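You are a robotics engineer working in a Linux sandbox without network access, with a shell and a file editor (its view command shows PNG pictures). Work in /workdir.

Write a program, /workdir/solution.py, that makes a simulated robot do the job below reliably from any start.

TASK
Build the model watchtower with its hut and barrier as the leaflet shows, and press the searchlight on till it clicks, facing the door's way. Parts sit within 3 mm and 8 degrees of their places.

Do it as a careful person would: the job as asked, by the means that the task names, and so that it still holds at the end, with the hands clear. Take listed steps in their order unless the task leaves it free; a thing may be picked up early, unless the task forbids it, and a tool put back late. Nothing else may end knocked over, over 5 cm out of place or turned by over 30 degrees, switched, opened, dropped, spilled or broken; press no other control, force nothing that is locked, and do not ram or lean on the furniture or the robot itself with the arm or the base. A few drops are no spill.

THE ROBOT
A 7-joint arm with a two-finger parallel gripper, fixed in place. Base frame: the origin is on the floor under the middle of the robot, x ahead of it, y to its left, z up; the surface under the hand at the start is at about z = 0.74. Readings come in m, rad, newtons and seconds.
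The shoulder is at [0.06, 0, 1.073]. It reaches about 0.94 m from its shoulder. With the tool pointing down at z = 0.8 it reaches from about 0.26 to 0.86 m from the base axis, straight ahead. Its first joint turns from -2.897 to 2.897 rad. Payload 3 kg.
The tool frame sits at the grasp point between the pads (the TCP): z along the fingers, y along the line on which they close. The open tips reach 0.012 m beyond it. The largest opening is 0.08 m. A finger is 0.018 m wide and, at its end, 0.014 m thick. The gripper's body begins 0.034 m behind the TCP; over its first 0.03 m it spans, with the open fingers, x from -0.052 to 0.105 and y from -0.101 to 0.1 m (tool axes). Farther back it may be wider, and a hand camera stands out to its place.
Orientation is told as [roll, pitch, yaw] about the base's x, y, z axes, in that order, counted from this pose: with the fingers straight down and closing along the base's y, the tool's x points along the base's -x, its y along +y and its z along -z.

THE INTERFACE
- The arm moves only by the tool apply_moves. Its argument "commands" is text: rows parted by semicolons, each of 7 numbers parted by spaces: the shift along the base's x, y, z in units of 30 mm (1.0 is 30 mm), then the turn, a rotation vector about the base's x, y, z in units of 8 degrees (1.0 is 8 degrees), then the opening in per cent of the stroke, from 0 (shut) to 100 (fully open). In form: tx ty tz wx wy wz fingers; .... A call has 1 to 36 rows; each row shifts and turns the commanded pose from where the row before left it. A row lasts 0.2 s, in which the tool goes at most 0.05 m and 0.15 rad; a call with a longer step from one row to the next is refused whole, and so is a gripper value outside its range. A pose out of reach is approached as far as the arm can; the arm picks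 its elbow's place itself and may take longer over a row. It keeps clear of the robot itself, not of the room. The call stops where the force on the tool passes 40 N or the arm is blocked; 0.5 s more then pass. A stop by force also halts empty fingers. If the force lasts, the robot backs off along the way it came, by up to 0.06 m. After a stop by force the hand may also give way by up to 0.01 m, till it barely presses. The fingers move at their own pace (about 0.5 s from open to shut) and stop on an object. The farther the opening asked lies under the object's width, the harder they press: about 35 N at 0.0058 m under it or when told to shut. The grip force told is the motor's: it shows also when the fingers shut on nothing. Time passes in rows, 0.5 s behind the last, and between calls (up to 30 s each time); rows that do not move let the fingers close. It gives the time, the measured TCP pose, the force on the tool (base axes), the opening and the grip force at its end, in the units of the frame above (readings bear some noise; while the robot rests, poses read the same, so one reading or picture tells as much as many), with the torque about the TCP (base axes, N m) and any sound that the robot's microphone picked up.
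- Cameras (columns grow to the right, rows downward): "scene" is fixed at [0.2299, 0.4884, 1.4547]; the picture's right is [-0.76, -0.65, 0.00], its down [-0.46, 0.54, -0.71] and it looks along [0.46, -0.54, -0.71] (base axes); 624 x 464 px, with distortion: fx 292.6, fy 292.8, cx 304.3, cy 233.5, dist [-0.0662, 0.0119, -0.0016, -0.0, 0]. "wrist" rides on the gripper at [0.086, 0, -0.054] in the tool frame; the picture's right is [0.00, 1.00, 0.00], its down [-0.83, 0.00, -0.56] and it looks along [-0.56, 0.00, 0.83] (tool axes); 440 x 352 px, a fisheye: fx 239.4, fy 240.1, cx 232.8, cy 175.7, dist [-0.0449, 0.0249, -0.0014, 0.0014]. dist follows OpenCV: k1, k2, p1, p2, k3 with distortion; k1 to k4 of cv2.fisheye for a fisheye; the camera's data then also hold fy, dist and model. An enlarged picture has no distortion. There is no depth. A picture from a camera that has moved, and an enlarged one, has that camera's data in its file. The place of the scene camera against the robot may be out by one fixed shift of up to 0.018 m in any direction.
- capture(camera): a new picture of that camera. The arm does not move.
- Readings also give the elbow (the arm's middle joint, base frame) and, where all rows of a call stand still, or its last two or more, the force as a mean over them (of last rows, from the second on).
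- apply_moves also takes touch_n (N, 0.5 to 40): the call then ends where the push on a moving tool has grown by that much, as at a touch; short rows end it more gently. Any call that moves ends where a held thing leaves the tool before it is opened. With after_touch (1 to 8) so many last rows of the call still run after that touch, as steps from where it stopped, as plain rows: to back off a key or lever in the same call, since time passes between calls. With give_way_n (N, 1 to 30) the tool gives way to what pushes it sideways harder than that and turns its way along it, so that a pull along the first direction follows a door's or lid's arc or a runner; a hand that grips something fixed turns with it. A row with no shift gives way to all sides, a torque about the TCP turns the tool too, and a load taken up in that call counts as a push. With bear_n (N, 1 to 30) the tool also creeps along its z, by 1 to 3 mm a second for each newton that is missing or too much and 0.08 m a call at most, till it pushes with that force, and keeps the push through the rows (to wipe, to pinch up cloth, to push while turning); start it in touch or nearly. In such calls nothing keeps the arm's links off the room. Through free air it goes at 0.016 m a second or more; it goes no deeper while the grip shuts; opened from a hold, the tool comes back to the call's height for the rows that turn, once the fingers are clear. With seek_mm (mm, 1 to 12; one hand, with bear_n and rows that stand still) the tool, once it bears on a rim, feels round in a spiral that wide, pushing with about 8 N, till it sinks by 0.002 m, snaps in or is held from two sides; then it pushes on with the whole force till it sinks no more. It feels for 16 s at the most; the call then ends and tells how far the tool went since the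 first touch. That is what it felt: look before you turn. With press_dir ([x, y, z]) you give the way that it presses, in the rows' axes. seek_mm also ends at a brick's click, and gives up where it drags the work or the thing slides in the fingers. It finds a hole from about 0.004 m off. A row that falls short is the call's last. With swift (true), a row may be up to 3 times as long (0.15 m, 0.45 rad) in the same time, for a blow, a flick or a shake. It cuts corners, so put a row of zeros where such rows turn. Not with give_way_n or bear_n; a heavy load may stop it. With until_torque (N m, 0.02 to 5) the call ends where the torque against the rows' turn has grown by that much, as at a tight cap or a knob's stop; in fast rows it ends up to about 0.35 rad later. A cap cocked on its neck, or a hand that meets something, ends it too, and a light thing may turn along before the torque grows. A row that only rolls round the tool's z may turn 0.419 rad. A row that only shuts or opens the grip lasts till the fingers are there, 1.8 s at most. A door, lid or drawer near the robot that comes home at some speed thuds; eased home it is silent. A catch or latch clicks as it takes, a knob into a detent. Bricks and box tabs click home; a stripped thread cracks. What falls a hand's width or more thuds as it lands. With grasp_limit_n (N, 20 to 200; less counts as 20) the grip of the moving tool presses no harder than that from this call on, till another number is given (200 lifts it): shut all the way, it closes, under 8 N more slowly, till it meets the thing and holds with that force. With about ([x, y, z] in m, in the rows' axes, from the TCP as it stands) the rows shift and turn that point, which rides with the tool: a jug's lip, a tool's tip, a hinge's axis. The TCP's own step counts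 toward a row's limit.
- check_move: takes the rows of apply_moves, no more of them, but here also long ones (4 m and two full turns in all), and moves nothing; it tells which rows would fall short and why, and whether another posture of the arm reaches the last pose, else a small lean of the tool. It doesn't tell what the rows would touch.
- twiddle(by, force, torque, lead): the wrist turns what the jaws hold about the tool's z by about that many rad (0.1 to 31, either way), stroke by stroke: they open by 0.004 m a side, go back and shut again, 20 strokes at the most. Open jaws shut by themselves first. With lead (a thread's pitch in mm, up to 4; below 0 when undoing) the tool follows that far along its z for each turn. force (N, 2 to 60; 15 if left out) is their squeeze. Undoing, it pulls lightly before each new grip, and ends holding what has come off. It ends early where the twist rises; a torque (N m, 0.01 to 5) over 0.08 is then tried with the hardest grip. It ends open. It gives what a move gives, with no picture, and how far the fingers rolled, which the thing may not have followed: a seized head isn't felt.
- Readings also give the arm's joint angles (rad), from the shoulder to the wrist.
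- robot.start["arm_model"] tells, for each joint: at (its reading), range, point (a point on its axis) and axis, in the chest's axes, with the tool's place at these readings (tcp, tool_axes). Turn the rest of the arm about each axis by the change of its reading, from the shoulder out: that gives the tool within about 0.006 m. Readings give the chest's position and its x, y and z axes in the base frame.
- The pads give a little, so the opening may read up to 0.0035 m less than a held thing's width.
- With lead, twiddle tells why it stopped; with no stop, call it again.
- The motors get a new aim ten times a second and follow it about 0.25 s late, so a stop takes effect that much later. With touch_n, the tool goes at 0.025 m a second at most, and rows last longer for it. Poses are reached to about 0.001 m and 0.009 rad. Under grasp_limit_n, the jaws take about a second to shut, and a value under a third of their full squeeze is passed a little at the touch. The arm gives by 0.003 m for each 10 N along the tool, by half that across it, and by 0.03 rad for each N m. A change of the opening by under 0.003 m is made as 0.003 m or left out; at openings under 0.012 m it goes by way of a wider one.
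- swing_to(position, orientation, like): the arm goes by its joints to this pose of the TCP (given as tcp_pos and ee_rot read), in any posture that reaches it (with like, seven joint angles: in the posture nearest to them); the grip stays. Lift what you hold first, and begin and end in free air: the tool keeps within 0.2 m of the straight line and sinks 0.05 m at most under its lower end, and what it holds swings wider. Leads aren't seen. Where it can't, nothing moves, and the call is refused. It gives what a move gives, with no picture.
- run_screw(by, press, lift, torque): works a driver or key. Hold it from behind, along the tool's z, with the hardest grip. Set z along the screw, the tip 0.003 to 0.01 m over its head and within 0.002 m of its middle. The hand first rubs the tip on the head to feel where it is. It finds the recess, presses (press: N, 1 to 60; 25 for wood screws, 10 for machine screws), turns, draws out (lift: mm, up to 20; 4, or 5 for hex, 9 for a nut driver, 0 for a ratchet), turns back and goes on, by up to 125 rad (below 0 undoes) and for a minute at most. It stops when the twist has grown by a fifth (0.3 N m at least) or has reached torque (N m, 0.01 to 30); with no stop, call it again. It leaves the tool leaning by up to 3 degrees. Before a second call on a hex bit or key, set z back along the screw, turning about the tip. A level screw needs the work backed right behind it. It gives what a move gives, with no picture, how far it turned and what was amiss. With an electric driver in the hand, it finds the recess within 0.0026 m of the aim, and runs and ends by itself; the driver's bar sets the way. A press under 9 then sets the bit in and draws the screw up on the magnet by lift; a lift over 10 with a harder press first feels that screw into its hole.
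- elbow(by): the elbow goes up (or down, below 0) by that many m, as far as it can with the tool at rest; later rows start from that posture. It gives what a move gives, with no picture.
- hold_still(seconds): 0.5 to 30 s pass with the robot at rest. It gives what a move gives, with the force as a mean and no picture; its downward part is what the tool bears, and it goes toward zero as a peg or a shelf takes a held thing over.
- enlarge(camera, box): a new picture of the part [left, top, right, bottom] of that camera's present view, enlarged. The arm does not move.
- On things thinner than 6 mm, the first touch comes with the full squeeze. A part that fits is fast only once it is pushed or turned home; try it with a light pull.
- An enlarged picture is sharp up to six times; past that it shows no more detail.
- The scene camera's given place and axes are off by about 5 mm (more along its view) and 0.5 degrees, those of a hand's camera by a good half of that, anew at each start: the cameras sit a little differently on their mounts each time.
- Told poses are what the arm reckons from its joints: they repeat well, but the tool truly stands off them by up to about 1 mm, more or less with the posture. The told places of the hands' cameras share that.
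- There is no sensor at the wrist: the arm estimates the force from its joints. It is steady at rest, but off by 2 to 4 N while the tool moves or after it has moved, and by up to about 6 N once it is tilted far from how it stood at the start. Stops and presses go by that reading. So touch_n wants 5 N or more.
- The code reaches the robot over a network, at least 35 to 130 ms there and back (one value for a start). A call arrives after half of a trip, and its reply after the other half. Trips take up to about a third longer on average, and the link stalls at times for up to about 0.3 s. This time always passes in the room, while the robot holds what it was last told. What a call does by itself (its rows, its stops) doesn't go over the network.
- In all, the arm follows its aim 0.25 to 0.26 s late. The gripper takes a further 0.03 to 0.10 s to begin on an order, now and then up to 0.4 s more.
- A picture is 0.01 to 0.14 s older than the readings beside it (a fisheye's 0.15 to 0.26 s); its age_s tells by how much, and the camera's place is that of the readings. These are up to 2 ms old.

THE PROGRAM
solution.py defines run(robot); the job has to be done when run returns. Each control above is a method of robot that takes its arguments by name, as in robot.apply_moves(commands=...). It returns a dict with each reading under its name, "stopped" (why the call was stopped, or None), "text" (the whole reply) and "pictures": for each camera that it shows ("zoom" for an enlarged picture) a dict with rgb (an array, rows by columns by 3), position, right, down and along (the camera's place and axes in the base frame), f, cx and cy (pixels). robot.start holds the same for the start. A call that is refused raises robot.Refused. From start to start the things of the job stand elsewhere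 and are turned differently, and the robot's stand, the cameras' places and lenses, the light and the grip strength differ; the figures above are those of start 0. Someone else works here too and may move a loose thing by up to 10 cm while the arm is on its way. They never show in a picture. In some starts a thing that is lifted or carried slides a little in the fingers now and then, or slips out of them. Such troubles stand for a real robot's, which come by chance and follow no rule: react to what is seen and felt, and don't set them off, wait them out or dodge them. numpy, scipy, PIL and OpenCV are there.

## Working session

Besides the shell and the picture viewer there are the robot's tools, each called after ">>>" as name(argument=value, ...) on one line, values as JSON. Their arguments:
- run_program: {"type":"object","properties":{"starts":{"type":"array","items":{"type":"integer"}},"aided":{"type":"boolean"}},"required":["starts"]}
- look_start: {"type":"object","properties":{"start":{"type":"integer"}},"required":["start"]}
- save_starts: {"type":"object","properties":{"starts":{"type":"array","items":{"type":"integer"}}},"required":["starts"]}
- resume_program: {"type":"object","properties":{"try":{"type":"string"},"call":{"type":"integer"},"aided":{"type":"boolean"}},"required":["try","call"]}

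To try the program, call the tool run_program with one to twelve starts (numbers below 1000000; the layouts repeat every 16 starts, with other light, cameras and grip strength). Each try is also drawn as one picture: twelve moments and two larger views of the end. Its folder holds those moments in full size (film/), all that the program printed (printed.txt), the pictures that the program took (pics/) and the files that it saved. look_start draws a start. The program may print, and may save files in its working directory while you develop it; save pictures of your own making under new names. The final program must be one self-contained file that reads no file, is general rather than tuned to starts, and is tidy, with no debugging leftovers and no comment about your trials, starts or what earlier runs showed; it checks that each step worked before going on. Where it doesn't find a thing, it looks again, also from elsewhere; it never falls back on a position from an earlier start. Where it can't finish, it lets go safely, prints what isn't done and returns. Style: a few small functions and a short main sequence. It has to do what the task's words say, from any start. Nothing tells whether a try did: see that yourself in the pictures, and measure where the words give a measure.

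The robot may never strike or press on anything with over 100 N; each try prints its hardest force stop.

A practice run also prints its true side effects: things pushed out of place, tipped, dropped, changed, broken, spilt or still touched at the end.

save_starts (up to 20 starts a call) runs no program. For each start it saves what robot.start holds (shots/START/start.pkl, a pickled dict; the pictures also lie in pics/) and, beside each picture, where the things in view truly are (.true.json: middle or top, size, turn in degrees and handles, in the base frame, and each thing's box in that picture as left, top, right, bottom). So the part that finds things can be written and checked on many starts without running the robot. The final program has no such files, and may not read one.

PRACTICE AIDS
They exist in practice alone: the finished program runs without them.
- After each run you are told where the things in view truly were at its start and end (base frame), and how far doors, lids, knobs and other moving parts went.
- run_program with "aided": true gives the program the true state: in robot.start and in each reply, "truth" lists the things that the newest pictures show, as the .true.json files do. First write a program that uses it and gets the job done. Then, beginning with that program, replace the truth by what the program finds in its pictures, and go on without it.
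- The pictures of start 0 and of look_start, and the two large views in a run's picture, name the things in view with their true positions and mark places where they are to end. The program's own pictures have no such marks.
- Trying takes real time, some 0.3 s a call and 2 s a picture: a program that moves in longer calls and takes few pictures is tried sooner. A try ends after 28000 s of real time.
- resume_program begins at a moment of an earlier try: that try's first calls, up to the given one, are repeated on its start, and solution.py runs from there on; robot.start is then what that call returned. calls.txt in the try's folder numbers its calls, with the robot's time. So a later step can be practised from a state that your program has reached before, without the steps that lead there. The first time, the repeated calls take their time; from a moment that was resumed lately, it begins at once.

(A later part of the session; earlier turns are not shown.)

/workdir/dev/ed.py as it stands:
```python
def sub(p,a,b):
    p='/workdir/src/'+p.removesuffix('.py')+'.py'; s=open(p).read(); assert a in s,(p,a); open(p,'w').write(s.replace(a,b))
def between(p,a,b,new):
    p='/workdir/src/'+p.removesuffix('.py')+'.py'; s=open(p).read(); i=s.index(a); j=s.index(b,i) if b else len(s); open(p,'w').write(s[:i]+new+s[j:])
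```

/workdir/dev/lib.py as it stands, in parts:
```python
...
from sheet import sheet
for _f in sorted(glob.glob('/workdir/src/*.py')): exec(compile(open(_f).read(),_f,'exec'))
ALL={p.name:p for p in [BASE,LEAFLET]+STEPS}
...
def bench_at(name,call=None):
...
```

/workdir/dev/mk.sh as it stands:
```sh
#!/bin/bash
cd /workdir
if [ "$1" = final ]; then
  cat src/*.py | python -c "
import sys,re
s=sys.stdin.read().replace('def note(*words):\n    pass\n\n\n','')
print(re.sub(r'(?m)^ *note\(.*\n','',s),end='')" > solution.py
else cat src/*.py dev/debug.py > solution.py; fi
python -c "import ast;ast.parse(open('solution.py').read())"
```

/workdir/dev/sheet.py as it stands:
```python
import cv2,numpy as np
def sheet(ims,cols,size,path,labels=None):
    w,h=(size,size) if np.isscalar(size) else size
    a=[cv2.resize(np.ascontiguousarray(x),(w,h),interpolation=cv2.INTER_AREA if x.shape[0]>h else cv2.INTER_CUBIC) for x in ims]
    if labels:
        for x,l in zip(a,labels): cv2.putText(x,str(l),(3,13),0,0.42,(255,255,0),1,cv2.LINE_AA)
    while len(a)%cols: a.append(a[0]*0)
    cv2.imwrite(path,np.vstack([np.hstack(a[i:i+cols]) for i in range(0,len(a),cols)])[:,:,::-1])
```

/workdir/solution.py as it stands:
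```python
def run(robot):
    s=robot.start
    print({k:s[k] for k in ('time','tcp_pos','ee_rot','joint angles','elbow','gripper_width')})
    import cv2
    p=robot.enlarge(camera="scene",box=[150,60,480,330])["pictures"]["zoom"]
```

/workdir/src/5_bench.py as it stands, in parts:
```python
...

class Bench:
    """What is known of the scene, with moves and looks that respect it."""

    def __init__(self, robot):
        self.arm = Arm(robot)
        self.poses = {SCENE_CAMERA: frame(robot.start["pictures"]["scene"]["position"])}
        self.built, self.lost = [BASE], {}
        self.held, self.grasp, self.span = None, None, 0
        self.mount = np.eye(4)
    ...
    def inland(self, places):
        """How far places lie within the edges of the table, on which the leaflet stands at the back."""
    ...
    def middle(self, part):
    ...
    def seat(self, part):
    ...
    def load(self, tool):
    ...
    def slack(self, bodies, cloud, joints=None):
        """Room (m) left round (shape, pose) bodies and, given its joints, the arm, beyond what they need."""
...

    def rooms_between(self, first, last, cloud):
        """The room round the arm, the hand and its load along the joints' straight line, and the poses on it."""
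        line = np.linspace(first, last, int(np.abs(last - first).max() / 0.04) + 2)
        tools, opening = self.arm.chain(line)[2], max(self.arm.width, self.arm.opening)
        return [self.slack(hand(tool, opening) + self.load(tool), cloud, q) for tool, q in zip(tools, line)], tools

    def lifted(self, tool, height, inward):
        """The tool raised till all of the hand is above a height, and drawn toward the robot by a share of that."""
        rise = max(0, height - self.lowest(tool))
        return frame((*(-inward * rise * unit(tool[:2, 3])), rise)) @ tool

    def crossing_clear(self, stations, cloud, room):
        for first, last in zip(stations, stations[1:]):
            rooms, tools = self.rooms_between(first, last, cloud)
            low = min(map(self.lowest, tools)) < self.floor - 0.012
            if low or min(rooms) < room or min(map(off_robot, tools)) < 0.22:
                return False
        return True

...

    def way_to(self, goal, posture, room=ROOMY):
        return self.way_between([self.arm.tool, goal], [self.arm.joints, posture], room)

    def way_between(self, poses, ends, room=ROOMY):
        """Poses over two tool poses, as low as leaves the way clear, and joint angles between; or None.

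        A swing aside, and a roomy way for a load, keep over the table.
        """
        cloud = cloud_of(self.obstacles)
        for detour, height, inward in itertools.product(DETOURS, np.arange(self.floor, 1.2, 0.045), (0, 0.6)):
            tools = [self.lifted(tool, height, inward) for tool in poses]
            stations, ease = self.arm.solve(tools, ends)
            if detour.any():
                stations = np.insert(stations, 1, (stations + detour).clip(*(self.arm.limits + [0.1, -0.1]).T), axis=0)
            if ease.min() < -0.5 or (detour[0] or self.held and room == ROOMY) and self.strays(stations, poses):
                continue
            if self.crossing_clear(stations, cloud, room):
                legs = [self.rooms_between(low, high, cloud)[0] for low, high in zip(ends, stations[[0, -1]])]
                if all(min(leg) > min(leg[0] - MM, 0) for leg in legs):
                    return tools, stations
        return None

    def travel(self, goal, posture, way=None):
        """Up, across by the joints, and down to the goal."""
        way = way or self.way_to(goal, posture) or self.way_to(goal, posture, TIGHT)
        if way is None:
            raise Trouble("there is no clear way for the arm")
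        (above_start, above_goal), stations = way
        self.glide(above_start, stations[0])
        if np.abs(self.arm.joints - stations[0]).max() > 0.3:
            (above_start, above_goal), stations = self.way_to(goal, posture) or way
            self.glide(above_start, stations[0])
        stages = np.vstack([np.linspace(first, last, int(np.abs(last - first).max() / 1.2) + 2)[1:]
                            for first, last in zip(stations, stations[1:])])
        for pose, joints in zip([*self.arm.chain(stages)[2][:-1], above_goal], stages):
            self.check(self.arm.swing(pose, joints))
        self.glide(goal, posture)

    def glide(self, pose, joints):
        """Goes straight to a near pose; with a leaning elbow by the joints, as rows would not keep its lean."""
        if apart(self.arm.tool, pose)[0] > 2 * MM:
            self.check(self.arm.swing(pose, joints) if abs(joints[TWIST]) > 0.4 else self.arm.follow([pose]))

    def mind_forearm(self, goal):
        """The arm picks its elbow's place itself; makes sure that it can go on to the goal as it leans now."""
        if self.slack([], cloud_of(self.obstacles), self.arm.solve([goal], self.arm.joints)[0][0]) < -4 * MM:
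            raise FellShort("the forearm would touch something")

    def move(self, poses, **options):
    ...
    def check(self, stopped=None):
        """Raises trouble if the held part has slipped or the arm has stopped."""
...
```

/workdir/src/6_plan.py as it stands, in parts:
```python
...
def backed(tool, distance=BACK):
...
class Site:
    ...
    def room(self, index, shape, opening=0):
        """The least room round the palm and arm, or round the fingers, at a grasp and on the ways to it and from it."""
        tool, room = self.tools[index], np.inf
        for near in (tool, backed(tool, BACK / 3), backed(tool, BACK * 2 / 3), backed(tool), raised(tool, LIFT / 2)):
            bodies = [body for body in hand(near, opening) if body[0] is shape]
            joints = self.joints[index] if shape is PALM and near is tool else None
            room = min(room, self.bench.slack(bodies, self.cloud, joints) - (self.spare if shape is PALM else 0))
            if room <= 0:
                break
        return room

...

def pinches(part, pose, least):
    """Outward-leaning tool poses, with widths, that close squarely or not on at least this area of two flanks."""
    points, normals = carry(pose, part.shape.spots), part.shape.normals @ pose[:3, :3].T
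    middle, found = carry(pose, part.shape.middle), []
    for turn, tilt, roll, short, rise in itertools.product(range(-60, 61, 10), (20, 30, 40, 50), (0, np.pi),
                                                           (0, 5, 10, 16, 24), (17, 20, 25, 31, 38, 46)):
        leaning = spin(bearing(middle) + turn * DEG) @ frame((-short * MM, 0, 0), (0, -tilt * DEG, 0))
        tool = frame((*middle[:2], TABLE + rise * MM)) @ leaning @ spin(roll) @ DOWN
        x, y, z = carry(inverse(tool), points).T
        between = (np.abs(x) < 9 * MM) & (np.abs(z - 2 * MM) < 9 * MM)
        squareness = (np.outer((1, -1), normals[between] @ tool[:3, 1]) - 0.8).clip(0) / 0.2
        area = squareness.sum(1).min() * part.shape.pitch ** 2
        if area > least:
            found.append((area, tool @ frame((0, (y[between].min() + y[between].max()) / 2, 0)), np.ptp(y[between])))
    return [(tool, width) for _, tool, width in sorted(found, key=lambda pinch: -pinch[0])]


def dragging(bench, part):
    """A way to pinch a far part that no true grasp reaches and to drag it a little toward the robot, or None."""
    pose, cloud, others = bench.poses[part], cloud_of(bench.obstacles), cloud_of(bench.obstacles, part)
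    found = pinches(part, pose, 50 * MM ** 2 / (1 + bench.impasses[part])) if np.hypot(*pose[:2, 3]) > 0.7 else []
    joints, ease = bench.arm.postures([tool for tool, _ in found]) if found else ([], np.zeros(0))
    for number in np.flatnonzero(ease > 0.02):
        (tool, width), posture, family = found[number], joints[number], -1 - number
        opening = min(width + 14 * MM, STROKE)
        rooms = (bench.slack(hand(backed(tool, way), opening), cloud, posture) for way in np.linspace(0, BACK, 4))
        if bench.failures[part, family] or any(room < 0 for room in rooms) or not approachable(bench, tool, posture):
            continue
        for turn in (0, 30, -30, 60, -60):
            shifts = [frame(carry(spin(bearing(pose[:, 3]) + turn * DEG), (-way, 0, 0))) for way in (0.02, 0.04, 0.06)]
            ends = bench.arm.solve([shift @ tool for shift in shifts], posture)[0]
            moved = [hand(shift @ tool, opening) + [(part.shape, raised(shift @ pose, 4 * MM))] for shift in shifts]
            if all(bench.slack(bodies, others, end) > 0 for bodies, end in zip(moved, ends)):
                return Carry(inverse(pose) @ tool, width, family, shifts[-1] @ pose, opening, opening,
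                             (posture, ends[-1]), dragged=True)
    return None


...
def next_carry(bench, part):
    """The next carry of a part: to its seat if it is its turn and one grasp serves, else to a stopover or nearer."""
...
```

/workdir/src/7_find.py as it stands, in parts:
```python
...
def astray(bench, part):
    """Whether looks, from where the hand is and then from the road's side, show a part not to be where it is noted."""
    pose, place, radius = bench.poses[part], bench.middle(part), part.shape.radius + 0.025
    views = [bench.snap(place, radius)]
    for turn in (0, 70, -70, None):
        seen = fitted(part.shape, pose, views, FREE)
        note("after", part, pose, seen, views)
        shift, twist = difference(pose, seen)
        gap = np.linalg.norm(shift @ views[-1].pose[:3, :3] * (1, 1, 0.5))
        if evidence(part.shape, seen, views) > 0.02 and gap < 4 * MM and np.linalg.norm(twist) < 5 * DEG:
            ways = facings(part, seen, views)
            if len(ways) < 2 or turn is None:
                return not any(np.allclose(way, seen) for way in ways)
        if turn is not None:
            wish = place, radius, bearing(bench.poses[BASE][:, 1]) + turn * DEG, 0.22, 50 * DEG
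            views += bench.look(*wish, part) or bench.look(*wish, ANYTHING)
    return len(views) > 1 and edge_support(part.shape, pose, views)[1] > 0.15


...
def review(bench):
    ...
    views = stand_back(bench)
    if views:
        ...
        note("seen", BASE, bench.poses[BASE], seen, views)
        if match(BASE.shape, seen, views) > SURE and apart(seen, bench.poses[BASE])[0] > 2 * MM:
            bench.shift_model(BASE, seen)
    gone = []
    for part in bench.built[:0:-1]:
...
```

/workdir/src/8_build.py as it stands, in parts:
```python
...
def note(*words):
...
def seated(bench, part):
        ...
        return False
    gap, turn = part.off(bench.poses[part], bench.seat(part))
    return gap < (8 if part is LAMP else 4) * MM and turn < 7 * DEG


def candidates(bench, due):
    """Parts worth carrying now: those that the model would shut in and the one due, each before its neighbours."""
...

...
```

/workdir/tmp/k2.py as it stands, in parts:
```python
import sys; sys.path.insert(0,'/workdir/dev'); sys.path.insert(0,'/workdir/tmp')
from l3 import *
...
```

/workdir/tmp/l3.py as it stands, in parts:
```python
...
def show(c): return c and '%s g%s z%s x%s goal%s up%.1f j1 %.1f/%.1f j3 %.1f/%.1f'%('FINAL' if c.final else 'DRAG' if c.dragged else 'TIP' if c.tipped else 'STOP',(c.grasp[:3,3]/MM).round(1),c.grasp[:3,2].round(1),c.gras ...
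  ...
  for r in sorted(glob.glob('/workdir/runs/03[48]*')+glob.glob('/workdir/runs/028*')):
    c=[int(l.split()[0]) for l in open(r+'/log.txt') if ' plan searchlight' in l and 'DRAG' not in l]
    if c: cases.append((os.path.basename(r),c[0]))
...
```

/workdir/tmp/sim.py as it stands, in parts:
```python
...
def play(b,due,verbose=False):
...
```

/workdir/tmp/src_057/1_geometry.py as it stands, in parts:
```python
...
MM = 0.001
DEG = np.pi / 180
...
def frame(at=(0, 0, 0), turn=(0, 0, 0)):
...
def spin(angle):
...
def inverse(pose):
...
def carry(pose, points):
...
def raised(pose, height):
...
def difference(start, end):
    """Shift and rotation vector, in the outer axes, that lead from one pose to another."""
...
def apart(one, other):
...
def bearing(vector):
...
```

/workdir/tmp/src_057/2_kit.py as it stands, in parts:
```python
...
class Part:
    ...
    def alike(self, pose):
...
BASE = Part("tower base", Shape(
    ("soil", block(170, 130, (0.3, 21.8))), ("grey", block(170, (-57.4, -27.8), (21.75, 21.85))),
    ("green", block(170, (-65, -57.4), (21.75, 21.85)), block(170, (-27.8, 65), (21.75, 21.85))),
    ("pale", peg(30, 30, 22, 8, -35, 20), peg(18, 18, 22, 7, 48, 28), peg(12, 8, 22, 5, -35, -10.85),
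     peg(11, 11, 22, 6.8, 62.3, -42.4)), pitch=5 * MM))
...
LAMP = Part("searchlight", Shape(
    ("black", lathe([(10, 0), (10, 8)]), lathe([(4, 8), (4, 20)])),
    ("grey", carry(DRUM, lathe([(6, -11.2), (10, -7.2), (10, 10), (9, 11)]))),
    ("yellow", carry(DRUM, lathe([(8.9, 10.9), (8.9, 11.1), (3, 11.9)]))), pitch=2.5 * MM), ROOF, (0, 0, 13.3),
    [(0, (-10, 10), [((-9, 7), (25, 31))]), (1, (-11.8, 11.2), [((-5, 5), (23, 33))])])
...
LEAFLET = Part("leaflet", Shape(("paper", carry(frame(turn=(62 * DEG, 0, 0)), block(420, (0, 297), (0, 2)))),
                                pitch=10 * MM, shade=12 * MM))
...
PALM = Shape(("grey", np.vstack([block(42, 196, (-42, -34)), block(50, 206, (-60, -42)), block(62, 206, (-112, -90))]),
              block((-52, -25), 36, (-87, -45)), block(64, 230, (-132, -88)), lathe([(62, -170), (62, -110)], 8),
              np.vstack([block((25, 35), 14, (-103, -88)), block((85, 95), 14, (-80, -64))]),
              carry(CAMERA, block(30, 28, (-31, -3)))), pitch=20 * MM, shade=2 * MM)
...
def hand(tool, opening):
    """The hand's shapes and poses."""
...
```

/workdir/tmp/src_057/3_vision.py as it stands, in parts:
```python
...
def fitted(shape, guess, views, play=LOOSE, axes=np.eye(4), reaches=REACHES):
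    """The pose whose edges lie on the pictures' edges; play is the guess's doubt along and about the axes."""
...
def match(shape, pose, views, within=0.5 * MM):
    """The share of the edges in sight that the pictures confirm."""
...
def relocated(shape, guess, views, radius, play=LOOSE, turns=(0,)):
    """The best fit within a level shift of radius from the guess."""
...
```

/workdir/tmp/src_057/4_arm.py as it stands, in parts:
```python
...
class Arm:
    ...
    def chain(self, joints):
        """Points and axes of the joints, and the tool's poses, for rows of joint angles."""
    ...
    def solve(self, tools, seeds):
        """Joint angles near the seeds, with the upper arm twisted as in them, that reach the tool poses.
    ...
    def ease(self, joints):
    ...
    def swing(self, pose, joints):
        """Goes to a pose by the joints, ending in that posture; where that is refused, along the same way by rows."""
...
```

```bash
cd /workdir; grep -n "^def relocated" -A14 src/3_vision.py; grep -n "^def fitted" -A32 src/3_vision.py; grep -n "^FREE\|^LOOSE\|^ASKEW\|^REACHES" src/*.py; grep -n "^def evidence" -A8 src/3_vision.py;  grep -n "^def match" -A6 src/3_vision.py; grep -n "def off" -A6 src/2_kit.py; for r in runs/0{38,46,56,61}*; do grep -H "seen tower base" $r/log.txt | head -3 | sed 's#runs/##; s#/log.txt##; s/seen tower base//' | cut -c1-100; done | awk 'NR%2==0' | head -50
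```

```text
260:def relocated(shape, guess, views, radius, play=LOOSE, turns=(0,)):
261-    """The best fit within a level shift of radius from the guess."""
262-    turned = [spin(turn) @ frame((*-guess[:2, 3], 0)) @ guess for turn in turns]
263-    found = searched(shape, turned, views[-1], guess[:3, 3], radius, max(2 * MM, shape.radius / 35), 3)
264-    return max((fitted(shape, pose, views, play) for pose in [guess] + found), key=lambda p: match(shape, p, views))
265-
266-
267-def mount_error(shape, pose, views):
268-    """The wrist camera's offset from its told place, from views of one thing that lies on the table."""
269-    sightings = []
270-    for view in views:
271-        seen = relocated(shape, pose, [view], 25 * MM, FREE, np.arange(-3, 4) * DEG)
272-        seen = fitted(shape, seen, [view], FREE)
273-        if match(shape, seen, [view]) > 0.55:
274-            sightings.append((view.told, inverse(view.pose) @ seen))
118:def fitted(shape, guess, views, play=LOOSE, axes=np.eye(4), reaches=REACHES):
119-    """The pose whose edges lie on the pictures' edges; play is the guess's doubt along and about the axes."""
120-    basis = np.kron(np.eye(2), axes[:3, :3])
121-    stiffness = basis @ np.diag(play ** -2.0) @ basis.T
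122-    pose = guess
123-    for reach in reaches:
124-        normal, pull = stiffness.copy(), stiffness @ np.concatenate(difference(pose, guess))
125-        for view in views:
126-            points, ways, gaps, weights = edge_terms(view, shape, pose, reach)
127-            levers = np.c_[ways, np.cross(points - pose[:3, 3], ways)]
128-            weighted = levers.T * weights / (0.3 * MM + reach) ** 2
129-            normal, pull = normal + weighted @ levers, pull + weighted @ gaps
130-        step = np.linalg.solve(normal, pull)
131-        pose = nudged(pose, step[:3], step[3:])
132-    return pose
133-
134-
135-# ---------------------------------------------------------------- recognising
136-
137-def edge_maps(view, shrink):
138-    """For eight directions, how clearly an edge of that direction lies near each pixel of the shrunk picture."""
139-    if shrink not in view.maps:
140-        small = cv2.resize(view.tone, None, fx=shrink, fy=shrink, interpolation=cv2.INTER_AREA)
141-        right, down = (cv2.Sobel(small, -1, *order) / 4 for order in ((1, 0), (0, 1)))
142-        slopes = [np.linalg.norm(down * np.cos(a) - right * np.sin(a), axis=2) for a in np.arange(8) * np.pi / 8]
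143-        maps = [cv2.dilate(firmness(np.maximum(slopes[i] - 1.5 * slopes[i - 4], 0)), np.ones((2, 2))) for i in range(8)]
144-        view.maps[shrink] = np.array([np.pad(m - 0.6 * cv2.GaussianBlur(m, (0, 0), 5), 1) for m in maps], np.float32)
145-    return view.maps[shrink]
146-
147-
148-def searched(shape, stances, view, centre, radius, cell=2 * MM, keep=2):
149-    """The stances (poses about the origin), shifted level to within radius of centre, that best match the edges."""
150-    shrink = min(1, round(1.3 / (cell * view.scale(centre)), 2))
src/3_vision.py:112:LOOSE = np.array([20 * MM, 20 * MM, 1 * MM, 0.2 * DEG, 0.2 * DEG, 30 * DEG])
src/3_vision.py:113:FREE = np.array([8 * MM, 8 * MM, 8 * MM, 2 * DEG, 2 * DEG, 5 * DEG])
src/3_vision.py:114:ASKEW = np.array([8 * MM, 8 * MM, 8 * MM, 15 * DEG, 15 * DEG, 15 * DEG])
src/3_vision.py:115:REACHES = np.array([3, 2.5, 2, 1.5, 1, 1, 0.6, 0.6, 0.4]) * MM
248:def evidence(shape, pose, views, within=0.5 * MM):
249-    """The length (m) of edges that speak for the pose, less those that speak against it."""
250-    confirmed, total = edge_support(shape, pose, views, within)
251-    return confirmed - total / 2
252-
253-
254-def match(shape, pose, views, within=0.5 * MM):
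255-    """The share of the edges in sight that the pictures confirm."""
256-    confirmed, total = edge_support(shape, pose, views, within)
254:def match(shape, pose, views, within=0.5 * MM):
255-    """The share of the edges in sight that the pictures confirm."""
256-    confirmed, total = edge_support(shape, pose, views, within)
257-    return confirmed / (total + 0.01)
258-
259-
260-def relocated(shape, guess, views, radius, play=LOOSE, turns=(0,)):
53:    def off(self, pose, other):
54-        """Distance and angle between two poses, as far as they can be told apart."""
55-        return min((apart(pose, same) for same in self.alike(other)), key=lambda gap: gap[1])
56-
57-
58-def walls(width, height):
59-    return [(axis, (-width / 2, width / 2), [((-width / 2, width / 2), (0, height))]) for axis in (0, 1)]
038_start213:170 318s  [0.2 1.5 0.2] [ 0.  -0.1 -0. ] m0.90/2.33 [598.8 184.4 755.4] T[598 182 755] 
038_start213:462 846s  [ 0.   0.6 -0.2] [-0.   0.1 -0. ] m0.87/1.90 [598.7 183.5 754.9] T[598 182 75
038_start214:246 444s  [-0.3  0.6  1.5] [ 0.3 -0.6  0. ] m0.83/2.31 [533.2 450.1 756.7] T[532 448 75
038_start215:239 426s  [-1.8 -1.5 -0.4] [-0.3  0.1  0. ] m0.84/2.20 [515.   27.9 754.8] T[516  28 75
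038_start215:453 828s  [ 0.3 -0.4  0.7] [-0.2  0.3 -0.1] m0.85/1.90 [515.6  26.8 755.8] T[516  28 75
038_start217:461 854s  [0.3 0.2 1.6] [ 0.3  0.1 -0. ] m0.90/2.07 [496.4 209.4 756.7] T[495 209 755] 
038_start218:449 816s  [-1.3 -0.2  0.1] [-0.1 -0.1  0.5] m0.89/1.90 [593.3 237.4 755.3] T[594 236 75
038_start219:388 767s  [-0.6  0.4  0.4] [ 0.1 -0.1 -0.2] m0.89/1.91 [728.6 181.  755.5] T[729 183 75
038_start220:397 703s  [-0.6  0.3  0.7] [ 0.   0.1 -0.1] m0.90/1.91 [520.3 256.4 755.8] T[521 255 75
038_start221:228 404s  [-0.8  0.8 -0.4] [0.1 0.1 0.3] m0.88/2.32 [396.4 584.6 754.8] T[397 583 755] 
038_start222:145 264s  [-0.3  1.2 -0.3] [ 0.1 -0.  -0.2] m0.81/2.69 [691.4 152.3 754.9] T[693 151 75
038_start223:463 826s  [-0.8 -1.1 -0.9] [ 0.2 -0.  -0. ] m0.92/1.90 [707.2 254.1 754.3] T[707 252 75
046_start224:224 403s  [-0.7  0.6 -0.1] [-0.   0.1  0.1] m0.90/2.33 [659.6 323.4 755.1] 
046_start225:173 284s  [1.  0.8 0.4] [ 0.1 -0.5 -0.1] m0.79/2.97 [ 601.4 -221.5  755.5] 
046_start226:520 973s  [ 1.1 -0.3  0.6] [0.  0.  0.5] m0.91/1.91 [476.1 516.8 755.7] 
046_start227:408 673s  [-0.4 -1.2  0.5] [0.1 0.1 0.1] m0.89/1.91 [651.9 119.6 755.6] 
046_start229:380 649s  [ 0.1 -0.7 -0.7] [ 0.  0. -0.] m0.89/1.90 [599.1 182.1 754.5] 
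046_start232:391 668s  [ 0.3  0.5 -0.9] [-0.1  0.1 -0. ] m0.90/1.90 [624.5 146.9 754.2] 
046_start233:189 330s  [-1.3  0.8  1.9] [ 0.6 -0.1  0.2] m0.91/2.51 [493.5 210.5 757.1] 
046_start233:506 904s  [-0.5  0.2  1.9] [ 0.5 -0.4 -0.1] m0.93/2.07 [493.6 210.4 757.1] 
046_start235:177 315s  [ 0.2 -0.2  1.2] [ 0.1 -0.   0.1] m0.88/2.32 [729.4 183.6 756.3] 
046_start235:385 673s  [-0.6  0.1  0.9] [ 0.1 -0.2  0.1] m0.88/1.90 [728.6 184.  756. ] 
056_start236:432 765s  [-1.1 -1.1  0.4] [0.  0.3 0. ] m0.91/1.90 [520.6 253.5 755.5] 
056_start237:417 725s  [ 0.4 -1.2  0.1] [0.1 0.  0.1] m0.91/1.90 [396.6 581.4 755.2] 
056_start239:395 690s  [ 0.4 -1.6  0.6] [ 0.1 -0.2  0.1] m0.92/1.91 [707.2 251.6 755.7] 
056_start240:422 768s  [1.5 0.5 1.5] [ 0.2 -0.4 -0. ] m0.87/1.86 [662.5 323.2 756.6] 
056_start242:253 472s  [-0.4 -0.1  1.3] [-0.   0.   0.4] m0.90/2.31 [475.5 517.4 756.4] 
056_start243:115 219s  [ 0.2  0.4 -0.2] [-0.1  0.3  0.1] m0.86/2.93 [652.5 118.2 754.9] 
056_start243:243 507s  [0.2 0.1 1.2] [ 0.1 -0.1 -0. ] m0.89/2.33 [652.4 117.9 756.4] 
056_start245:283 508s  [1.2 2.6 0.5] [ 0.2 -0.1 -0.2] m0.88/1.98 [600.1 184.4 755.7] 
056_start245:443 762s  [-0.2 -1.3 -0.5] [-0.2  0.1  0.1] m0.92/1.90 [598.2 182.1 754.7] 
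056_start246:460 829s  [-0.1  0.2  0.8] [ 0.2 -0.5  0.1] m0.79/2.02 [532.4 448.2 756. ] 
061_start252:468 920s  [0.1 0.3 1.7] [0.1 0.1 0. ] m0.89/1.91 [522.5 254.9 756.8] 
061_start259:379 689s  [-0.   0.6  0.7] [ 0.1 -0.1 -0.1] m0.91/1.91 [653.2 121.2 755.8] 
061_start259:471 844s  [-1.   2.4 -0.1] [ 0.2 -0.1 -0. ] m0.91/1.89 [652.3 123.  755.1] 
061_start261:337 610s  [-1.   2.1  0.5] [ 0.3 -0.1  0.2] m0.88/1.84 [596.6 183.6 755.7] 
061_start261:363 647s  [ 0.6 -0.8 -0.7] [ 0.1 -0.  -0.2] m0.88/1.90 [597.2 182.8 754.5] 
061_start263:426 762s  [-1.5 -1.2  1.1] [-0.1  0.4 -0.1] m0.86/1.91 [513.4  28.  756.2] 
061_start264:414 782s  [-0.5  0.1 -0. ] [-0.   0.  -0.3] m0.85/1.91 [622.9 145.4 755.1] 
061_start265:483 961s  [-1.8  2.2  2.4] [ 0.7 -0.3  0. ] m0.89/2.08 [494.4 211.9 757.6] 
061_start266:389 646s  [-0.3  1.2  0.2] [-0.  -0.  -0.2] m0.92/1.86 [593.  237.8 755.4] 
061_start267:373 710s  [0.7 1.2 1.5] [ 0.2 -0.3 -0. ] m0.89/1.91 [731.2 182.3 756.6] 
061_start269:390 692s  [-0.7 -0.4 -0. ] [0.1 0.1 0. ] m0.89/1.90 [397.4 581.4 755.1] 
```

```bash
cd /workdir; cp -r src tmp/src_062; grep -n "\.off(" src/*.py; grep -n "rooms_between" src/*.py; cat > tmp/e.py <<'E'
import sys; sys.path.insert(0,'/workdir/dev')
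from ed import *
# ways
between('5_bench','    def rooms_between(','    def lifted(','''    def rooms_at(self, postures, cloud):
        """The room round the arm, the hand and its load in each of the postures."""
        opening = max(self.arm.width, self.arm.opening)
        return [self.slack(hand(tool, opening) + self.load(tool), cloud, joints)
                for tool, joints in zip(self.arm.chain(postures)[2], postures)]

''')
between('5_bench','    def crossing_clear(','    def way_to(','''    def crossing_clear(self, line, cloud, room):
        """Whether the hand stays high and off the robot, and all has room, in a line of postures."""
        tools = self.arm.chain(line)[2]
        high = min(map(self.lowest, tools)) > self.floor - 0.012 and min(map(off_robot, tools)) > 0.22
        return high and all(min(self.rooms_at(piece, cloud)) > room for piece in np.array_split(line, len(line) // 2))

    def leg_clear(self, pose, above, joints, cloud):
        """Whether the straight way over a pose is clear. Only where the arm stands already may it be cramped."""
        rooms = self.rooms_at(self.arm.solve(straight(pose, above, 0.015), joints)[0], cloud)
        return min(rooms) > min(rooms[0] - MM, 0) and (rooms[0] > -4 * MM or np.allclose(joints, self.arm.joints))

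    def strays(self, line, poses):
        """Whether a line of postures takes the tool nearer to the table's edge than the poses at its ends need."""
        places = np.vstack([poses, self.arm.chain(line)[2]])[:, :3, 3]
        return LEAFLET not in self.poses or self.inland(places).min() < min(0.11, *self.inland(places[:2])) - 0.02

''')
between('5_bench','            if ease.min() < -0.5 or','    def travel(','''            line = stages_of(stations, 0.04)
            if ease.min() < -0.5 or (detour[0] or self.held and room == ROOMY) and self.strays(line, poses):
                continue
            legs = (self.leg_clear(*leg, cloud) for leg in zip(poses, tools, ends))
            if self.crossing_clear(line, cloud, room) and all(legs):
                return tools, stations
        return None

''')
sub('5_bench','''        stages = np.vstack([np.linspace(first, last, int(np.abs(last - first).max() / 1.2) + 2)[1:]
                            for first, last in zip(stations, stations[1:])])
''','''        stages = stages_of(stations, 1.2)[1:]
''')
between('5_bench','    def glide(','    def mind_forearm(','''    def glide(self, pose, joints):
        """Goes straight to a near pose; with a leaning elbow in short swings, as rows would not keep its lean."""
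        if abs(joints[TWIST]) > 0.4:
            tools = straight(self.arm.tool, pose, 0.07)[1:]
            for tool, posture in zip(tools, self.arm.solve(tools, joints)[0]):
                self.check(self.arm.swing(tool, posture))
        elif apart(self.arm.tool, pose)[0] > 2 * MM:
            self.move([pose])

''')
sub('5_bench','''class Bench:''','''def straight(first, last, step):
    """Poses that are turned like the last and lie on the line to it, no more than a step (m) apart."""
    shift = difference(last, first)[0]
    return [frame(share * shift) @ last for share in np.linspace(1, 0, int(np.linalg.norm(shift) / step) + 2)]


def stages_of(stations, step):
    """Postures along the joints' straight lines through the stations, no more than a step (rad) apart."""
    return np.vstack([stations[:1]] + [np.linspace(first, last, int(np.abs(last - first).max() / step) + 2)[1:]
                                       for first, last in zip(stations, stations[1:])])


class Bench:''')
# arm at all poses near a grasp
between('6_plan','        tool, room = self.tools[index], np.inf','            room = min(room, self.bench.slack','''        tool, room = self.tools[index], np.inf
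        nears = [backed(tool, way) for way in np.linspace(0, BACK, 4)] + [raised(tool, LIFT / 2)]
        postures = self.bench.arm.solve(nears, self.joints[index])[0] if shape is PALM else [None] * len(nears)
        for near, joints in zip(nears, postures):
            bodies = [body for body in hand(near, opening) if body[0] is shape]
''')
# dragging
sub('6_plan','''def pinches(part, pose, least):
    """Outward-leaning tool poses, with widths, that close squarely or not on at least this area of two flanks."""''','''def pinches(part, pose, side, least):
    """Tool poses that lean toward about this bearing, with widths, that close on at least this area of two flanks."""''')
sub('6_plan','leaning = spin(bearing(middle) + turn * DEG) @','leaning = spin(side + turn * DEG) @')
sub('6_plan','''def dragging(bench, part):
    """A way to pinch a far part that no true grasp reaches and to drag it a little toward the robot, or None."""
''','''def dragging_from(bench, part, side):
    """A way to pinch a part and to drag it a little away from about this bearing, or None."""
''')
sub('6_plan','pinches(part, pose, 50 * MM ** 2 / (1 + bench.impasses[part])) if np.hypot(*pose[:2, 3]) > 0.7 else []','pinches(part, pose, side, 50 * MM ** 2 / (1 + bench.impasses[part]))')
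sub('6_plan','''        rooms = (bench.slack(hand(backed(tool, way), opening), cloud, posture) for way in np.linspace(0, BACK, 4))
''','''        nears = [backed(tool, way) for way in np.linspace(0, BACK, 4)]
        rooms = (bench.slack(hand(near, opening), cloud, bench.arm.solve([near], posture)[0][0]) for near in nears)
''')
sub('6_plan','carry(spin(bearing(pose[:, 3]) + turn * DEG), (-way, 0, 0))','carry(spin(side + turn * DEG), (-way, 0, 0))')
sub('6_plan','''            ends = bench.arm.solve([shift @ tool for shift in shifts], posture)[0]
            moved = [hand(shift @ tool, opening) + [(part.shape, raised(shift @ pose, 4 * MM))] for shift in shifts]
            if all(bench.slack(bodies, others, end) > 0 for bodies, end in zip(moved, ends)):
                return Carry(inverse(pose) @ tool, width, family, shifts[-1] @ pose, opening, opening,
                             (posture, ends[-1]), dragged=True)
    return None
''','''            tools = [shift @ tool for shift in shifts] + [shifts[-1] @ nears[-1]]
            loads = [[(part.shape, raised(shift @ pose, 4 * MM))] for shift in shifts] + [[]]
            ends = bench.arm.solve(tools, posture)[0]
            if all(bench.slack(hand(at, opening) + load, others, end) > 0 for at, load, end in zip(tools, loads, ends)):
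                return Carry(inverse(pose) @ tool, width, family, shifts[-1] @ pose, opening, opening,
                             (posture, ends[-2]), dragged=True)
    return None


def dragging(bench, part):
    """A drag for a part that no true grasp reaches: toward the robot if it is far, or at last away from the model."""
    place, to_model = bench.poses[part][:2, 3], bench.middle(BASE) - bench.middle(part)
    sides = [bearing(place)] if np.hypot(*place) > 0.7 else []
    if bench.impasses[part] and np.linalg.norm(to_model) < 0.22:
        sides += [bearing(to_model) + turn * DEG for turn in (0, 60, -60)]
    return next(filter(None, (dragging_from(bench, part, side) for side in sides)), None)
''')
# checks
sub('7_find','''        if match(BASE.shape, seen, views) > SURE and apart(seen, bench.poses[BASE])[0] > 2 * MM:
''','''        shift, turn = difference(bench.poses[BASE], seen)
        if match(BASE.shape, seen, views) > SURE and (np.hypot(*shift[:2]) > 4 * MM or abs(turn[2]) > 1.5 * DEG):
''')
sub('7_find','''        seen = fitted(part.shape, pose, views, FREE)
        note("after"''','''        seen = fitted(part.shape, pose, views, FREE)
        if match(part.shape, seen, views) < SURE:
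            seen = relocated(part.shape, pose, views, 4 * MM, FREE)
        note("after"''')
between('8_build','    gap, turn = part.off(','def candidates(','''    shift, turn = min((difference(seat, bench.poses[part]) for seat in part.alike(bench.seat(part))),
                      key=lambda gap: np.linalg.norm(gap[1]))
    low = abs(shift[2]) < (8 if part is LAMP else 4) * MM
    return low and np.hypot(*shift[:2]) < 6 * MM and np.linalg.norm(turn) < 7 * DEG


''')
sub('2_kit','''
    def off(self, pose, other):
        """Distance and angle between two poses, as far as they can be told apart."""
        return min((apart(pose, same) for same in self.alike(other)), key=lambda gap: gap[1])
''','')
E
python tmp/e.py; dev/mk.sh final; awk 'length>120' solution.py; python dev/unused.py; cat src/1_geometry.py | sed -n 15,90p; sed -n 1,56p src/2_kit.py
```

```text
src/8_build.py:276:    gap, turn = part.off(bench.poses[part], bench.seat(part))
src/5_bench.py:99:    def rooms_between(self, first, last, cloud):
src/5_bench.py:112:            rooms, tools = self.rooms_between(first, last, cloud)
src/5_bench.py:141:                legs = [self.rooms_between(low, high, cloud)[0] for low, high in zip(ends, stations[[0, -1]])]
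once: ['run']
from scipy.optimize import least_squares
from scipy.spatial import ConvexHull
from scipy.spatial.distance import cdist
from scipy.spatial.transform import Rotation

MM = 0.001
DEG = np.pi / 180
TABLE = 0.74


class Trouble(Exception):
    """A step did not work; the text says why."""


class FellShort(Trouble):
    """The arm could not reach a pose, but met nothing."""


# ---------------------------------------------------------------- poses (4 x 4 matrices)

def frame(at=(0, 0, 0), turn=(0, 0, 0)):
    pose = np.eye(4)
    pose[:3, :3] = cv2.Rodrigues(np.array(turn, float))[0]
    pose[:3, 3] = at
    return pose


def spin(angle):
    return frame(turn=(0, 0, angle))


def inverse(pose):
    back = np.eye(4)
    back[:3, :3] = pose[:3, :3].T
    back[:3, 3] = -pose[:3, 3] @ pose[:3, :3]
    return back


def carry(pose, points):
    return np.asarray(points) @ pose[:3, :3].T + pose[:3, 3]


def raised(pose, height):
    return frame((0, 0, height)) @ pose


def levelled(pose):
    return frame(pose[:3, 3]) @ spin(bearing(pose[:, 0]))


def difference(start, end):
    """Shift and rotation vector, in the outer axes, that lead from one pose to another."""
    return end[:3, 3] - start[:3, 3], cv2.Rodrigues(end[:3, :3] @ start[:3, :3].T)[0].ravel()


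def nudged(pose, shift, turn):
    moved = frame(turn=turn) @ pose
    moved[:3, 3] = pose[:3, 3] + shift
    return moved


def apart(one, other):
    return tuple(np.linalg.norm(part) for part in difference(one, other))


def unit(vectors):
    return vectors / (np.linalg.norm(vectors, axis=-1, keepdims=True) + 1e-12)


def bearing(vector):
    return np.arctan2(vector[1], vector[0])


def wrapped(angle):
    return (angle + np.pi) % (2 * np.pi) - np.pi



# ---------------------------------------------------------------- the kit, the leaflet and the hand

def peg(width, depth, foot, height, x=0, y=0):
    top = foot + height
    corners = [block(width, depth, (foot - 0.15, top - 1.5)), block(width - 3, depth - 3, (top - 1.5, top))]
    return np.vstack(corners) + np.array([x, y, 0]) * MM


def pane(width, x, z):
    """A door or window on the front (-y) of a body of this width."""
    return block(x, (-width / 2 - 0.05, -width / 2 + 0.3), z)


def windows(width, spans, z, quarters=range(4)):
    return ("black", *[corners for x in spans for corners in all_round(pane(width, x, z), quarters)])


class Part:
    """A part, its seat on the part under it, and the faces by which it can be gripped.

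    A grip is (closing axis, its span along that axis, rectangles that the pads may press on), the
    rectangles given along the two other axes. Square parts look the same after a quarter turn.
    """

    def __init__(self, name, shape, under=None, seat=(0, 0, 0), grips=(), square=False, peg_height=8):
        self.name, self.shape, self.under, self.grips, self.square = name, shape, under, grips, square
        self.seat, self.peg_height = frame(np.array(seat) * MM), peg_height * MM
        self.upright = frame((*-shape.middle[:2], 0))

    @functools.cache
    def rests(self, firmness=0.15):
        """The ways in which the part lies this firmly on a level top through the origin, the upright one first."""
        solids = [hull for _, hull in self.shape.solids]
        centre = np.average([h.points.mean(0) for h in solids], axis=0, weights=[h.volume for h in solids])
        found, rests = [], [self.upright]
        for face in np.unique(ConvexHull(self.shape.corners).equations.round(4), axis=0):
            rest = frame(turn=Rotation.align_vectors([[0, 0, -1]], [face[:3]])[0].as_rotvec())
            rest = frame((*-carry(rest, self.shape.middle)[:2], -face[3])) @ rest
            corners, (*above, height) = carry(rest, self.shape.corners), carry(rest, centre)
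            rim = ConvexHull(corners[corners[:, 2] < 0.3 * MM, :2]).equations
            found.append((-(rim @ [*above, 1]).max() / height, rest))
        for margin, rest in sorted(found, key=lambda way: -way[0]):
            known = max(same[2, :3] @ rest[2, :3] for other in rests for same in self.alike(other))
            if margin > firmness and known < np.cos(15 * DEG):
                rests.append(rest)
        return rests

    def alike(self, pose):
        return [pose @ spin(q * np.pi / 2) for q in range(4 if self.square else 1)]


def walls(width, height):
    return [(axis, (-width / 2, width / 2), [((-width / 2, width / 2), (0, height))]) for axis in (0, 1)]
```

```bash
cd /workdir; cat > tmp/e.py <<'E'
import sys; sys.path.insert(0,'/workdir/dev')
from ed import *
sub('5_bench','''        return [self.slack(hand(tool, opening) + self.load(tool), cloud, joints)
                for tool, joints in zip(self.arm.chain(postures)[2], postures)]
''','''        for tool, joints in zip(self.arm.chain(postures)[2], postures):
            yield self.slack(hand(tool, opening) + self.load(tool), cloud, joints)
''')
sub('5_bench','all(min(self.rooms_at(piece, cloud)) > room for piece in np.array_split(line, len(line) // 2))','all(left > room for left in self.rooms_at(line, cloud))')
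sub('5_bench','rooms = self.rooms_at(self.arm.solve(straight(pose, above, 0.015), joints)[0], cloud)','rooms = list(self.rooms_at(self.arm.solve(straight(pose, above, 0.015), joints)[0], cloud))')
between('5_bench','        if abs(joints[TWIST]) > 0.4:','    def mind_forearm(','''        if apart(self.arm.tool, pose)[0] < 2 * MM:
            return
        if abs(joints[TWIST]) < 0.4:
            self.move([pose])
        else:
            tools = straight(self.arm.tool, pose, 0.07)[1:]
            for tool, posture in zip(tools, self.arm.solve(tools, joints)[0]):
                self.check(self.arm.swing(tool, posture))

''')
E
python tmp/e.py; sed -i "s#glob.glob('/workdir/src/\*.py')#glob.glob(os.environ.get('SRC','/workdir/src')+'/*.py')#" dev/lib.py
cat > tmp/k3.py <<'E'
import sys; sys.path.insert(0,'/workdir/dev'); sys.path.insert(0,'/workdir/tmp')
from sim import *
for run,call in (('061_start261',354),('061_start259',421)):
    b=bench_at(run,call); b.surveys=1; t=time.process_time()
    print(play(b,LAMP,True),time.process_time()-t)
E
OMP_NUM_THREADS=1 python tmp/k3.py
cat > tmp/reg.py <<'E'
import sys; sys.path.insert(0,'/workdir/dev'); sys.path.insert(0,'/workdir/tmp')
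from l3 import *
for r in sorted(glob.glob('/workdir/runs/056*')+glob.glob('/workdir/runs/061*')):
    run=os.path.basename(r)
    for l in open(r+'/log.txt'):
        if ' plan ' in l and 'None' not in l and not (run=='061_start259' and int(l.split()[0])>430):
            call=int(l.split()[0]); b=bench_at(run,call); b.surveys=1
            name=l.split(' plan ')[1]; part=next(p for p in STEPS if name.startswith(p.name+' ') and name[len(p.name)+1].isupper())
            t=time.process_time(); c=next_carry(b,part)
            print(run[9:],call,part.name[-8:],show(c),'|%.0f'%(time.process_time()-t),flush=True)
E
(OMP_NUM_THREADS=1 nohup python tmp/reg.py > tmp/reg_new.txt 2>&1 &) ; (SRC=/workdir/tmp/src_062 OMP_NUM_THREADS=1 nohup python tmp/reg.py > tmp/reg_old.txt 2>&1 &); sleep 400; wc -l tmp/reg_*.txt
```

```text
searchlight None
searchlight DRAG g[ 6.8 -0.4 19. ] z[-0.9 -0.3 -0. ] x[-0.3  0.9  0.1] goal[0.6  0.01] up0.0 j1 0.1/-0.0 j3 0.0/0.0
searchlight STOP g[ 9.  -0.3 30.5] z[-0.9  0.   0.3] x[0.3 0.  0.9] goal[ 0.52 -0.27] up0.0 j1 -1.3/-0.5 j3 1.2/0.0
searchlight STOP g[ 7.5 -0.3 30.5] z[-0.6  0.  -0.8] x[ 0.8 -0.  -0.6] goal[ 0.51 -0.28] up1.0 j1 -0.8/-0.6 j3 0.0/0.0
searchlight FINAL g[ 0.  -0.3 27.5] z[-0.2  0.  -1. ] x[-1.   0.   0.2] goal[0.57 0.22] up1.0 j1 -0.6/0.4 j3 0.0/0.0
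(True, ['NONE', 'D', 'S', 'S', 'F']) 67.560438291
searchlight STOP g[ 0.   6.5 32.5] z[ 0.  -0.6 -0.8] x[-0.   0.8 -0.6] goal[ 0.57 -0.13] up1.0 j1 -0.4/1.2 j3 0.0/-1.2
searchlight FINAL g[ 0.  -0.3 27.5] z[-0.2  0.  -1. ] x[-1.   0.   0.2] goal[0.67 0.15] up1.0 j1 -0.3/0.2 j3 0.0/0.0
(True, ['S', 'F']) 2.0607466289999934
  116 tmp/reg_new.txt
  116 tmp/reg_old.txt
  232 total
```

```bash
cd /workdir; for i in $(seq 57); do pgrep -f tmp/reg.py >/dev/null || break; sleep 10; done; wc -l tmp/reg_*.txt; diff <(cut -d'|' -f1 tmp/reg_old.txt) <(cut -d'|' -f1 tmp/reg_new.txt) | cut -c1-150 | head -60
```

```text
  260 tmp/reg_new.txt
  256 tmp/reg_old.txt
  516 total
103,104c103,104
< 242 133 rchlight DRAG g[ 6.7 -0.3 18.9] z[-0.9  0.5  0.2] x[0.5 0.8 0.3] goal[0.74 0.45] up0.0 j1 0.3/0.1 j3 0.7/0.7 
< 242 159 rchlight DRAG g[ 6.9 -0.4 18.9] z[-0.9  0.3  0. ] x[-0.3 -0.9 -0. ] goal[0.69 0.42] up0.0 j1 0.6/0.6 j3 0.0/0.0 
---
> 242 133 rchlight DRAG g[ 9.7 -0.3 19.1] z[-0.9  0.5  0.1] x[-0.5 -0.8 -0.3] goal[0.74 0.45] up0.0 j1 0.6/0.6 j3 0.0/0.0 
> 242 159 rchlight DRAG g[ 6.9 -0.4 19. ] z[-0.9  0.3 -0. ] x[0.3 0.9 0. ] goal[0.69 0.42] up0.0 j1 0.6/0.6 j3 0.0/0.0 
173c173
< 246 261 or stair STOP g[ 0. -4. 15.] z[-0.2  0.  -1. ] x[-1.   0.   0.2] goal[0.38 0.45] up1.0 j1 0.7/0.2 j3 0.0/0.7 
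---
> 246 261 or stair STOP g[ 0.  -4.  19.5] z[-0.   0.6 -0.8] x[-0.   0.8  0.6] goal[0.38 0.45] up1.0 j1 1.0/1.1 j3 -0.7/0.0 
197c197
< 255 169 or stair DRAG g[-0.  -3.7 17. ] z[-0.5 -0.  -0.9] x[-0.9 -0.1  0.5] goal[0.65 0.56] up1.0 j1 0.8/0.7 j3 0.0/0.0 
---
> 255 169 or stair DRAG g[ 4.9 -2.6 17. ] z[-0.5 -0.  -0.9] x[ 0.9  0.1 -0.5] goal[0.65 0.56] up1.0 j1 0.8/0.7 j3 0.0/0.0 
225,226c225,226
< 259 421 rchlight STOP g[ 0.   6.5 31. ] z[-0.  -0.9 -0.5] x[-0.  -0.5  0.9] goal[ 0.57 -0.13] up1.0 j1 -0.3/0.0 j3 0.0/0.0 
< 260 136 er ledge DRAG g[-10.   -0.8  17. ] z[ 0.5  0.1 -0.9] x[0.8 0.2 0.5] goal[0.25 0.79] up1.0 j1 1.4/1.4 j3 0.0/0.0 
---
> 259 421 rchlight STOP g[ 0.   6.5 32.5] z[ 0.  -0.6 -0.8] x[-0.   0.8 -0.6] goal[ 0.57 -0.13] up1.0 j1 -0.4/1.2 j3 0.0/-1.2 
> 260 136 er ledge DRAG g[-10.   -0.8  17. ] z[ 0.6  0.1 -0.8] x[0.8 0.1 0.6] goal[0.25 0.79] up1.0 j1 1.4/1.3 j3 0.0/0.0 
236c236
< 260 336 led roof FINAL g[ 0.  0. 18.] z[-0.3  0.  -0.9] x[-0.9  0.   0.3] goal[0.3  0.61] up1.0 j1 0.9/1.2 j3 0.0/0.0 
---
> 260 336 led roof FINAL g[ 1.5  0.  18. ] z[-0.2  0.  -1. ] x[ 1.  -0.  -0.2] goal[0.3  0.61] up1.0 j1 0.9/1.2 j3 0.0/0.0 
256a257,260
> 262 244 ted roof FINAL g[ 0.   0.  16.5] z[ 0.  0. -1.] x[-0. -1.  0.] goal[0.49 0.49] up1.0 j1 0.5/0.8 j3 0.0/0.0 
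> 262 262 t storey FINAL g[ 0.   0.  25.7] z[ 0.  0. -1.] x[-1.  0.  0.] goal[0.52 0.41] up1.0 j1 0.7/0.7 j3 0.0/0.0 
> 262 282 or stair STOP g[ 0. -4. 15.] z[-0.2  0.  -1. ] x[-1.   0.   0.2] goal[0.38 0.43] up1.0 j1 0.9/0.1 j3 0.0/0.7 
> 262 304 or stair FINAL g[ 0.  -8.5 18. ] z[-0.   0.5 -0.9] x[-0.   0.9  0.5] goal[0.55 0.42] up1.0 j1 1.0/0.6 j3 0.0/0.0 
```

```bash
cd /workdir; for i in $(seq 50); do pgrep -f "python tmp/reg.py" >/dev/null || break; sleep 10; done; wc -l tmp/reg_*.txt; diff <(cut -d'|' -f1 tmp/reg_old.txt | tail -n +257) <(cut -d'|' -f1 tmp/reg_new.txt | tail -n +257) | cut -c1-150 | head -40; grep -c None tmp/reg_new.txt tmp/reg_old.txt; cat dev/resume.py; head -3 solution.py
```

```text
  356 tmp/reg_new.txt
  356 tmp/reg_old.txt
  712 total
10c10
< 262 449 rchlight STOP g[ 7.5 -0.3 29. ] z[-0.9  0.  -0.5] x[-0.5  0.   0.9] goal[0.56 0.15] up1.0 j1 0.4/0.4 j3 0.0/0.0 
---
> 262 449 rchlight STOP g[ 7.5 -0.3 29. ] z[-0.9  0.  -0.5] x[-0.5  0.   0.9] goal[0.56 0.15] up1.0 j1 0.4/0.6 j3 0.0/0.0 
39c39
< 265 105 or stair DRAG g[ 1.5  6.  17. ] z[-0.2 -0.7 -0.6] x[-0.2 -0.6  0.8] goal[0.72 0.49] up1.0 j1 0.6/0.6 j3 0.0/0.0 
---
> 265 105 or stair DRAG g[ 1.6  6.  17. ] z[-0.2 -0.7 -0.6] x[-0.2 -0.6  0.8] goal[0.72 0.49] up1.0 j1 0.6/0.6 j3 0.0/0.0 
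56c56
< 265 469 rchlight FINAL g[ 0.   0.5 28. ] z[-0.   0.2 -1. ] x[-0.   1.   0.2] goal[0.54 0.2 ] up1.0 j1 0.0/0.4 j3 0.0/0.0 
---
> 265 469 rchlight FINAL g[ 0.  -0.3 30.5] z[-0.2  0.  -1. ] x[-1.   0.   0.2] goal[0.54 0.2 ] up1.0 j1 0.0/0.4 j3 0.0/0.0 
tmp/reg_new.txt:0
tmp/reg_old.txt:0

def _resumed(robot):
    import glob
    name,call=open('/workdir/dev/resume.txt').read().split()[:2]
    d=_pickle.load(open(glob.glob('/workdir/runs/'+name+'*')[0]+'/states.pkl','rb')); s=d['states'][int(call)]
    r=_Robot(robot); now=r.start; r.start=d['start']; b=Bench(r); _N[0]=int(call)
    A={p.name:p for p in STEPS+[BASE,LEAFLET,WALLS,SCENE_CAMERA]}|{'wall':WALLS}
    b.arm.state=now; b.arm.opening=min(STROKE,b.arm.width+0.001) if not s['held'] else s['span']-0.01
    b.poses={A[n]:p for n,p in s['poses'].items()}; b.mount=s['mount']; b.built=[A[n] for n in s['built']]; b.lost={A[n]:p for n,p in s['lost'].items()}
    b.surveys=1; b.held=s['held'] and A[s['held']]; b.grasp=s['grasp']; b.span=s['span']
    return b,d['start']
def run(robot):
    b,start=_resumed(robot)
    try: _go(b)
    except Exception: _log(_tb.format_exc()); _SUM.append('EXC '+_tb.format_exc()[-120:])
    finally:
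        _print('built',len(b.built)-1,_SUM)
        _STATES[_N[0]]=_state()
        _pickle.dump((_IMS,_LAB),open('ims.pkl','wb')); _pickle.dump(dict(states=_STATES,start=start,truth=_T),open('states.pkl','wb'))
def _go(b): build(b)
"""Builds the model watchtower, leaflet step by leaflet step.

Every part is a small solid model whose edges are fitted to enlarged wrist pictures. A planner picks
```

```bash
cd /workdir; echo "061_start261 354" > dev/resume.txt; dev/mk.sh; cat dev/resume.py >> solution.py
```

```text
(no output)
```

>>> resume_program(try="061_start261", call=354)

```text
start 261: the program ran to its end; ended at 868 s after 127 calls; force stops 0; side effects: none; picture: runs/065_start261/film.png
truly, at the start (base frame, m): tower base middle [0.598, 0.182, 0.755], turned -24.0 degrees; door storey middle [0.661, -0.003, 0.77], turned 12.0 degrees; slit storey middle [0.423, 0.261, 0.763], turned -128.0 degrees; window storey middle [0.618, -0.113, 0.766], turned -104.0 degrees; tower ledge middle [0.598, 0.387, 0.751], turned -57.0 degrees; lookout cabin middle [0.563, 0.498, 0.762], turned 91.0 degrees; railed roof middle [0.524, -0.099, 0.752], turned 80.0 degrees; door stair middle [0.572, 0.313, 0.749], turned -117.0 degrees; sentry hut middle [0.801, 0.426, 0.764], turned 103.0 degrees; pointed roof middle [0.57, -0.013, 0.751], turned 52.0 degrees; striped barrier middle [0.759, 0.137, 0.752], turned -96.0 degrees; searchlight middle [0.665, 0.06, 0.75], turned -73.0 degrees
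truly, at the end (base frame, m): tower base middle [0.598, 0.182, 0.755], turned -24.0 degrees; door storey middle [0.574, 0.215, 0.792], turned -24.0 degrees; slit storey middle [0.574, 0.215, 0.837], turned -113.0 degrees; window storey middle [0.574, 0.215, 0.878], turned -113.0 degrees; tower ledge middle [0.574, 0.215, 0.908], turned -113.0 degrees; lookout cabin middle [0.573, 0.215, 0.933], turned 67.0 degrees; railed roof middle [0.573, 0.216, 0.959], turned 157.0 degrees; door stair middle [0.56, 0.183, 0.771], turned -23.0 degrees; sentry hut middle [0.653, 0.189, 0.786], turned -24.0 degrees; pointed roof middle [0.653, 0.189, 0.815], turned 66.0 degrees; striped barrier middle [0.613, 0.13, 0.774], turned -23.0 degrees; searchlight middle [0.573, 0.215, 0.979], turned -23.0 degrees
built 11 ['#354 no grasp reaches the searchlight', 'drag:searchlight', 'stop:searchlight', 'stop:searchlight']
```

```bash
cd /workdir; echo "061_start259 421" > dev/resume.txt
```

```text
(no output)
```

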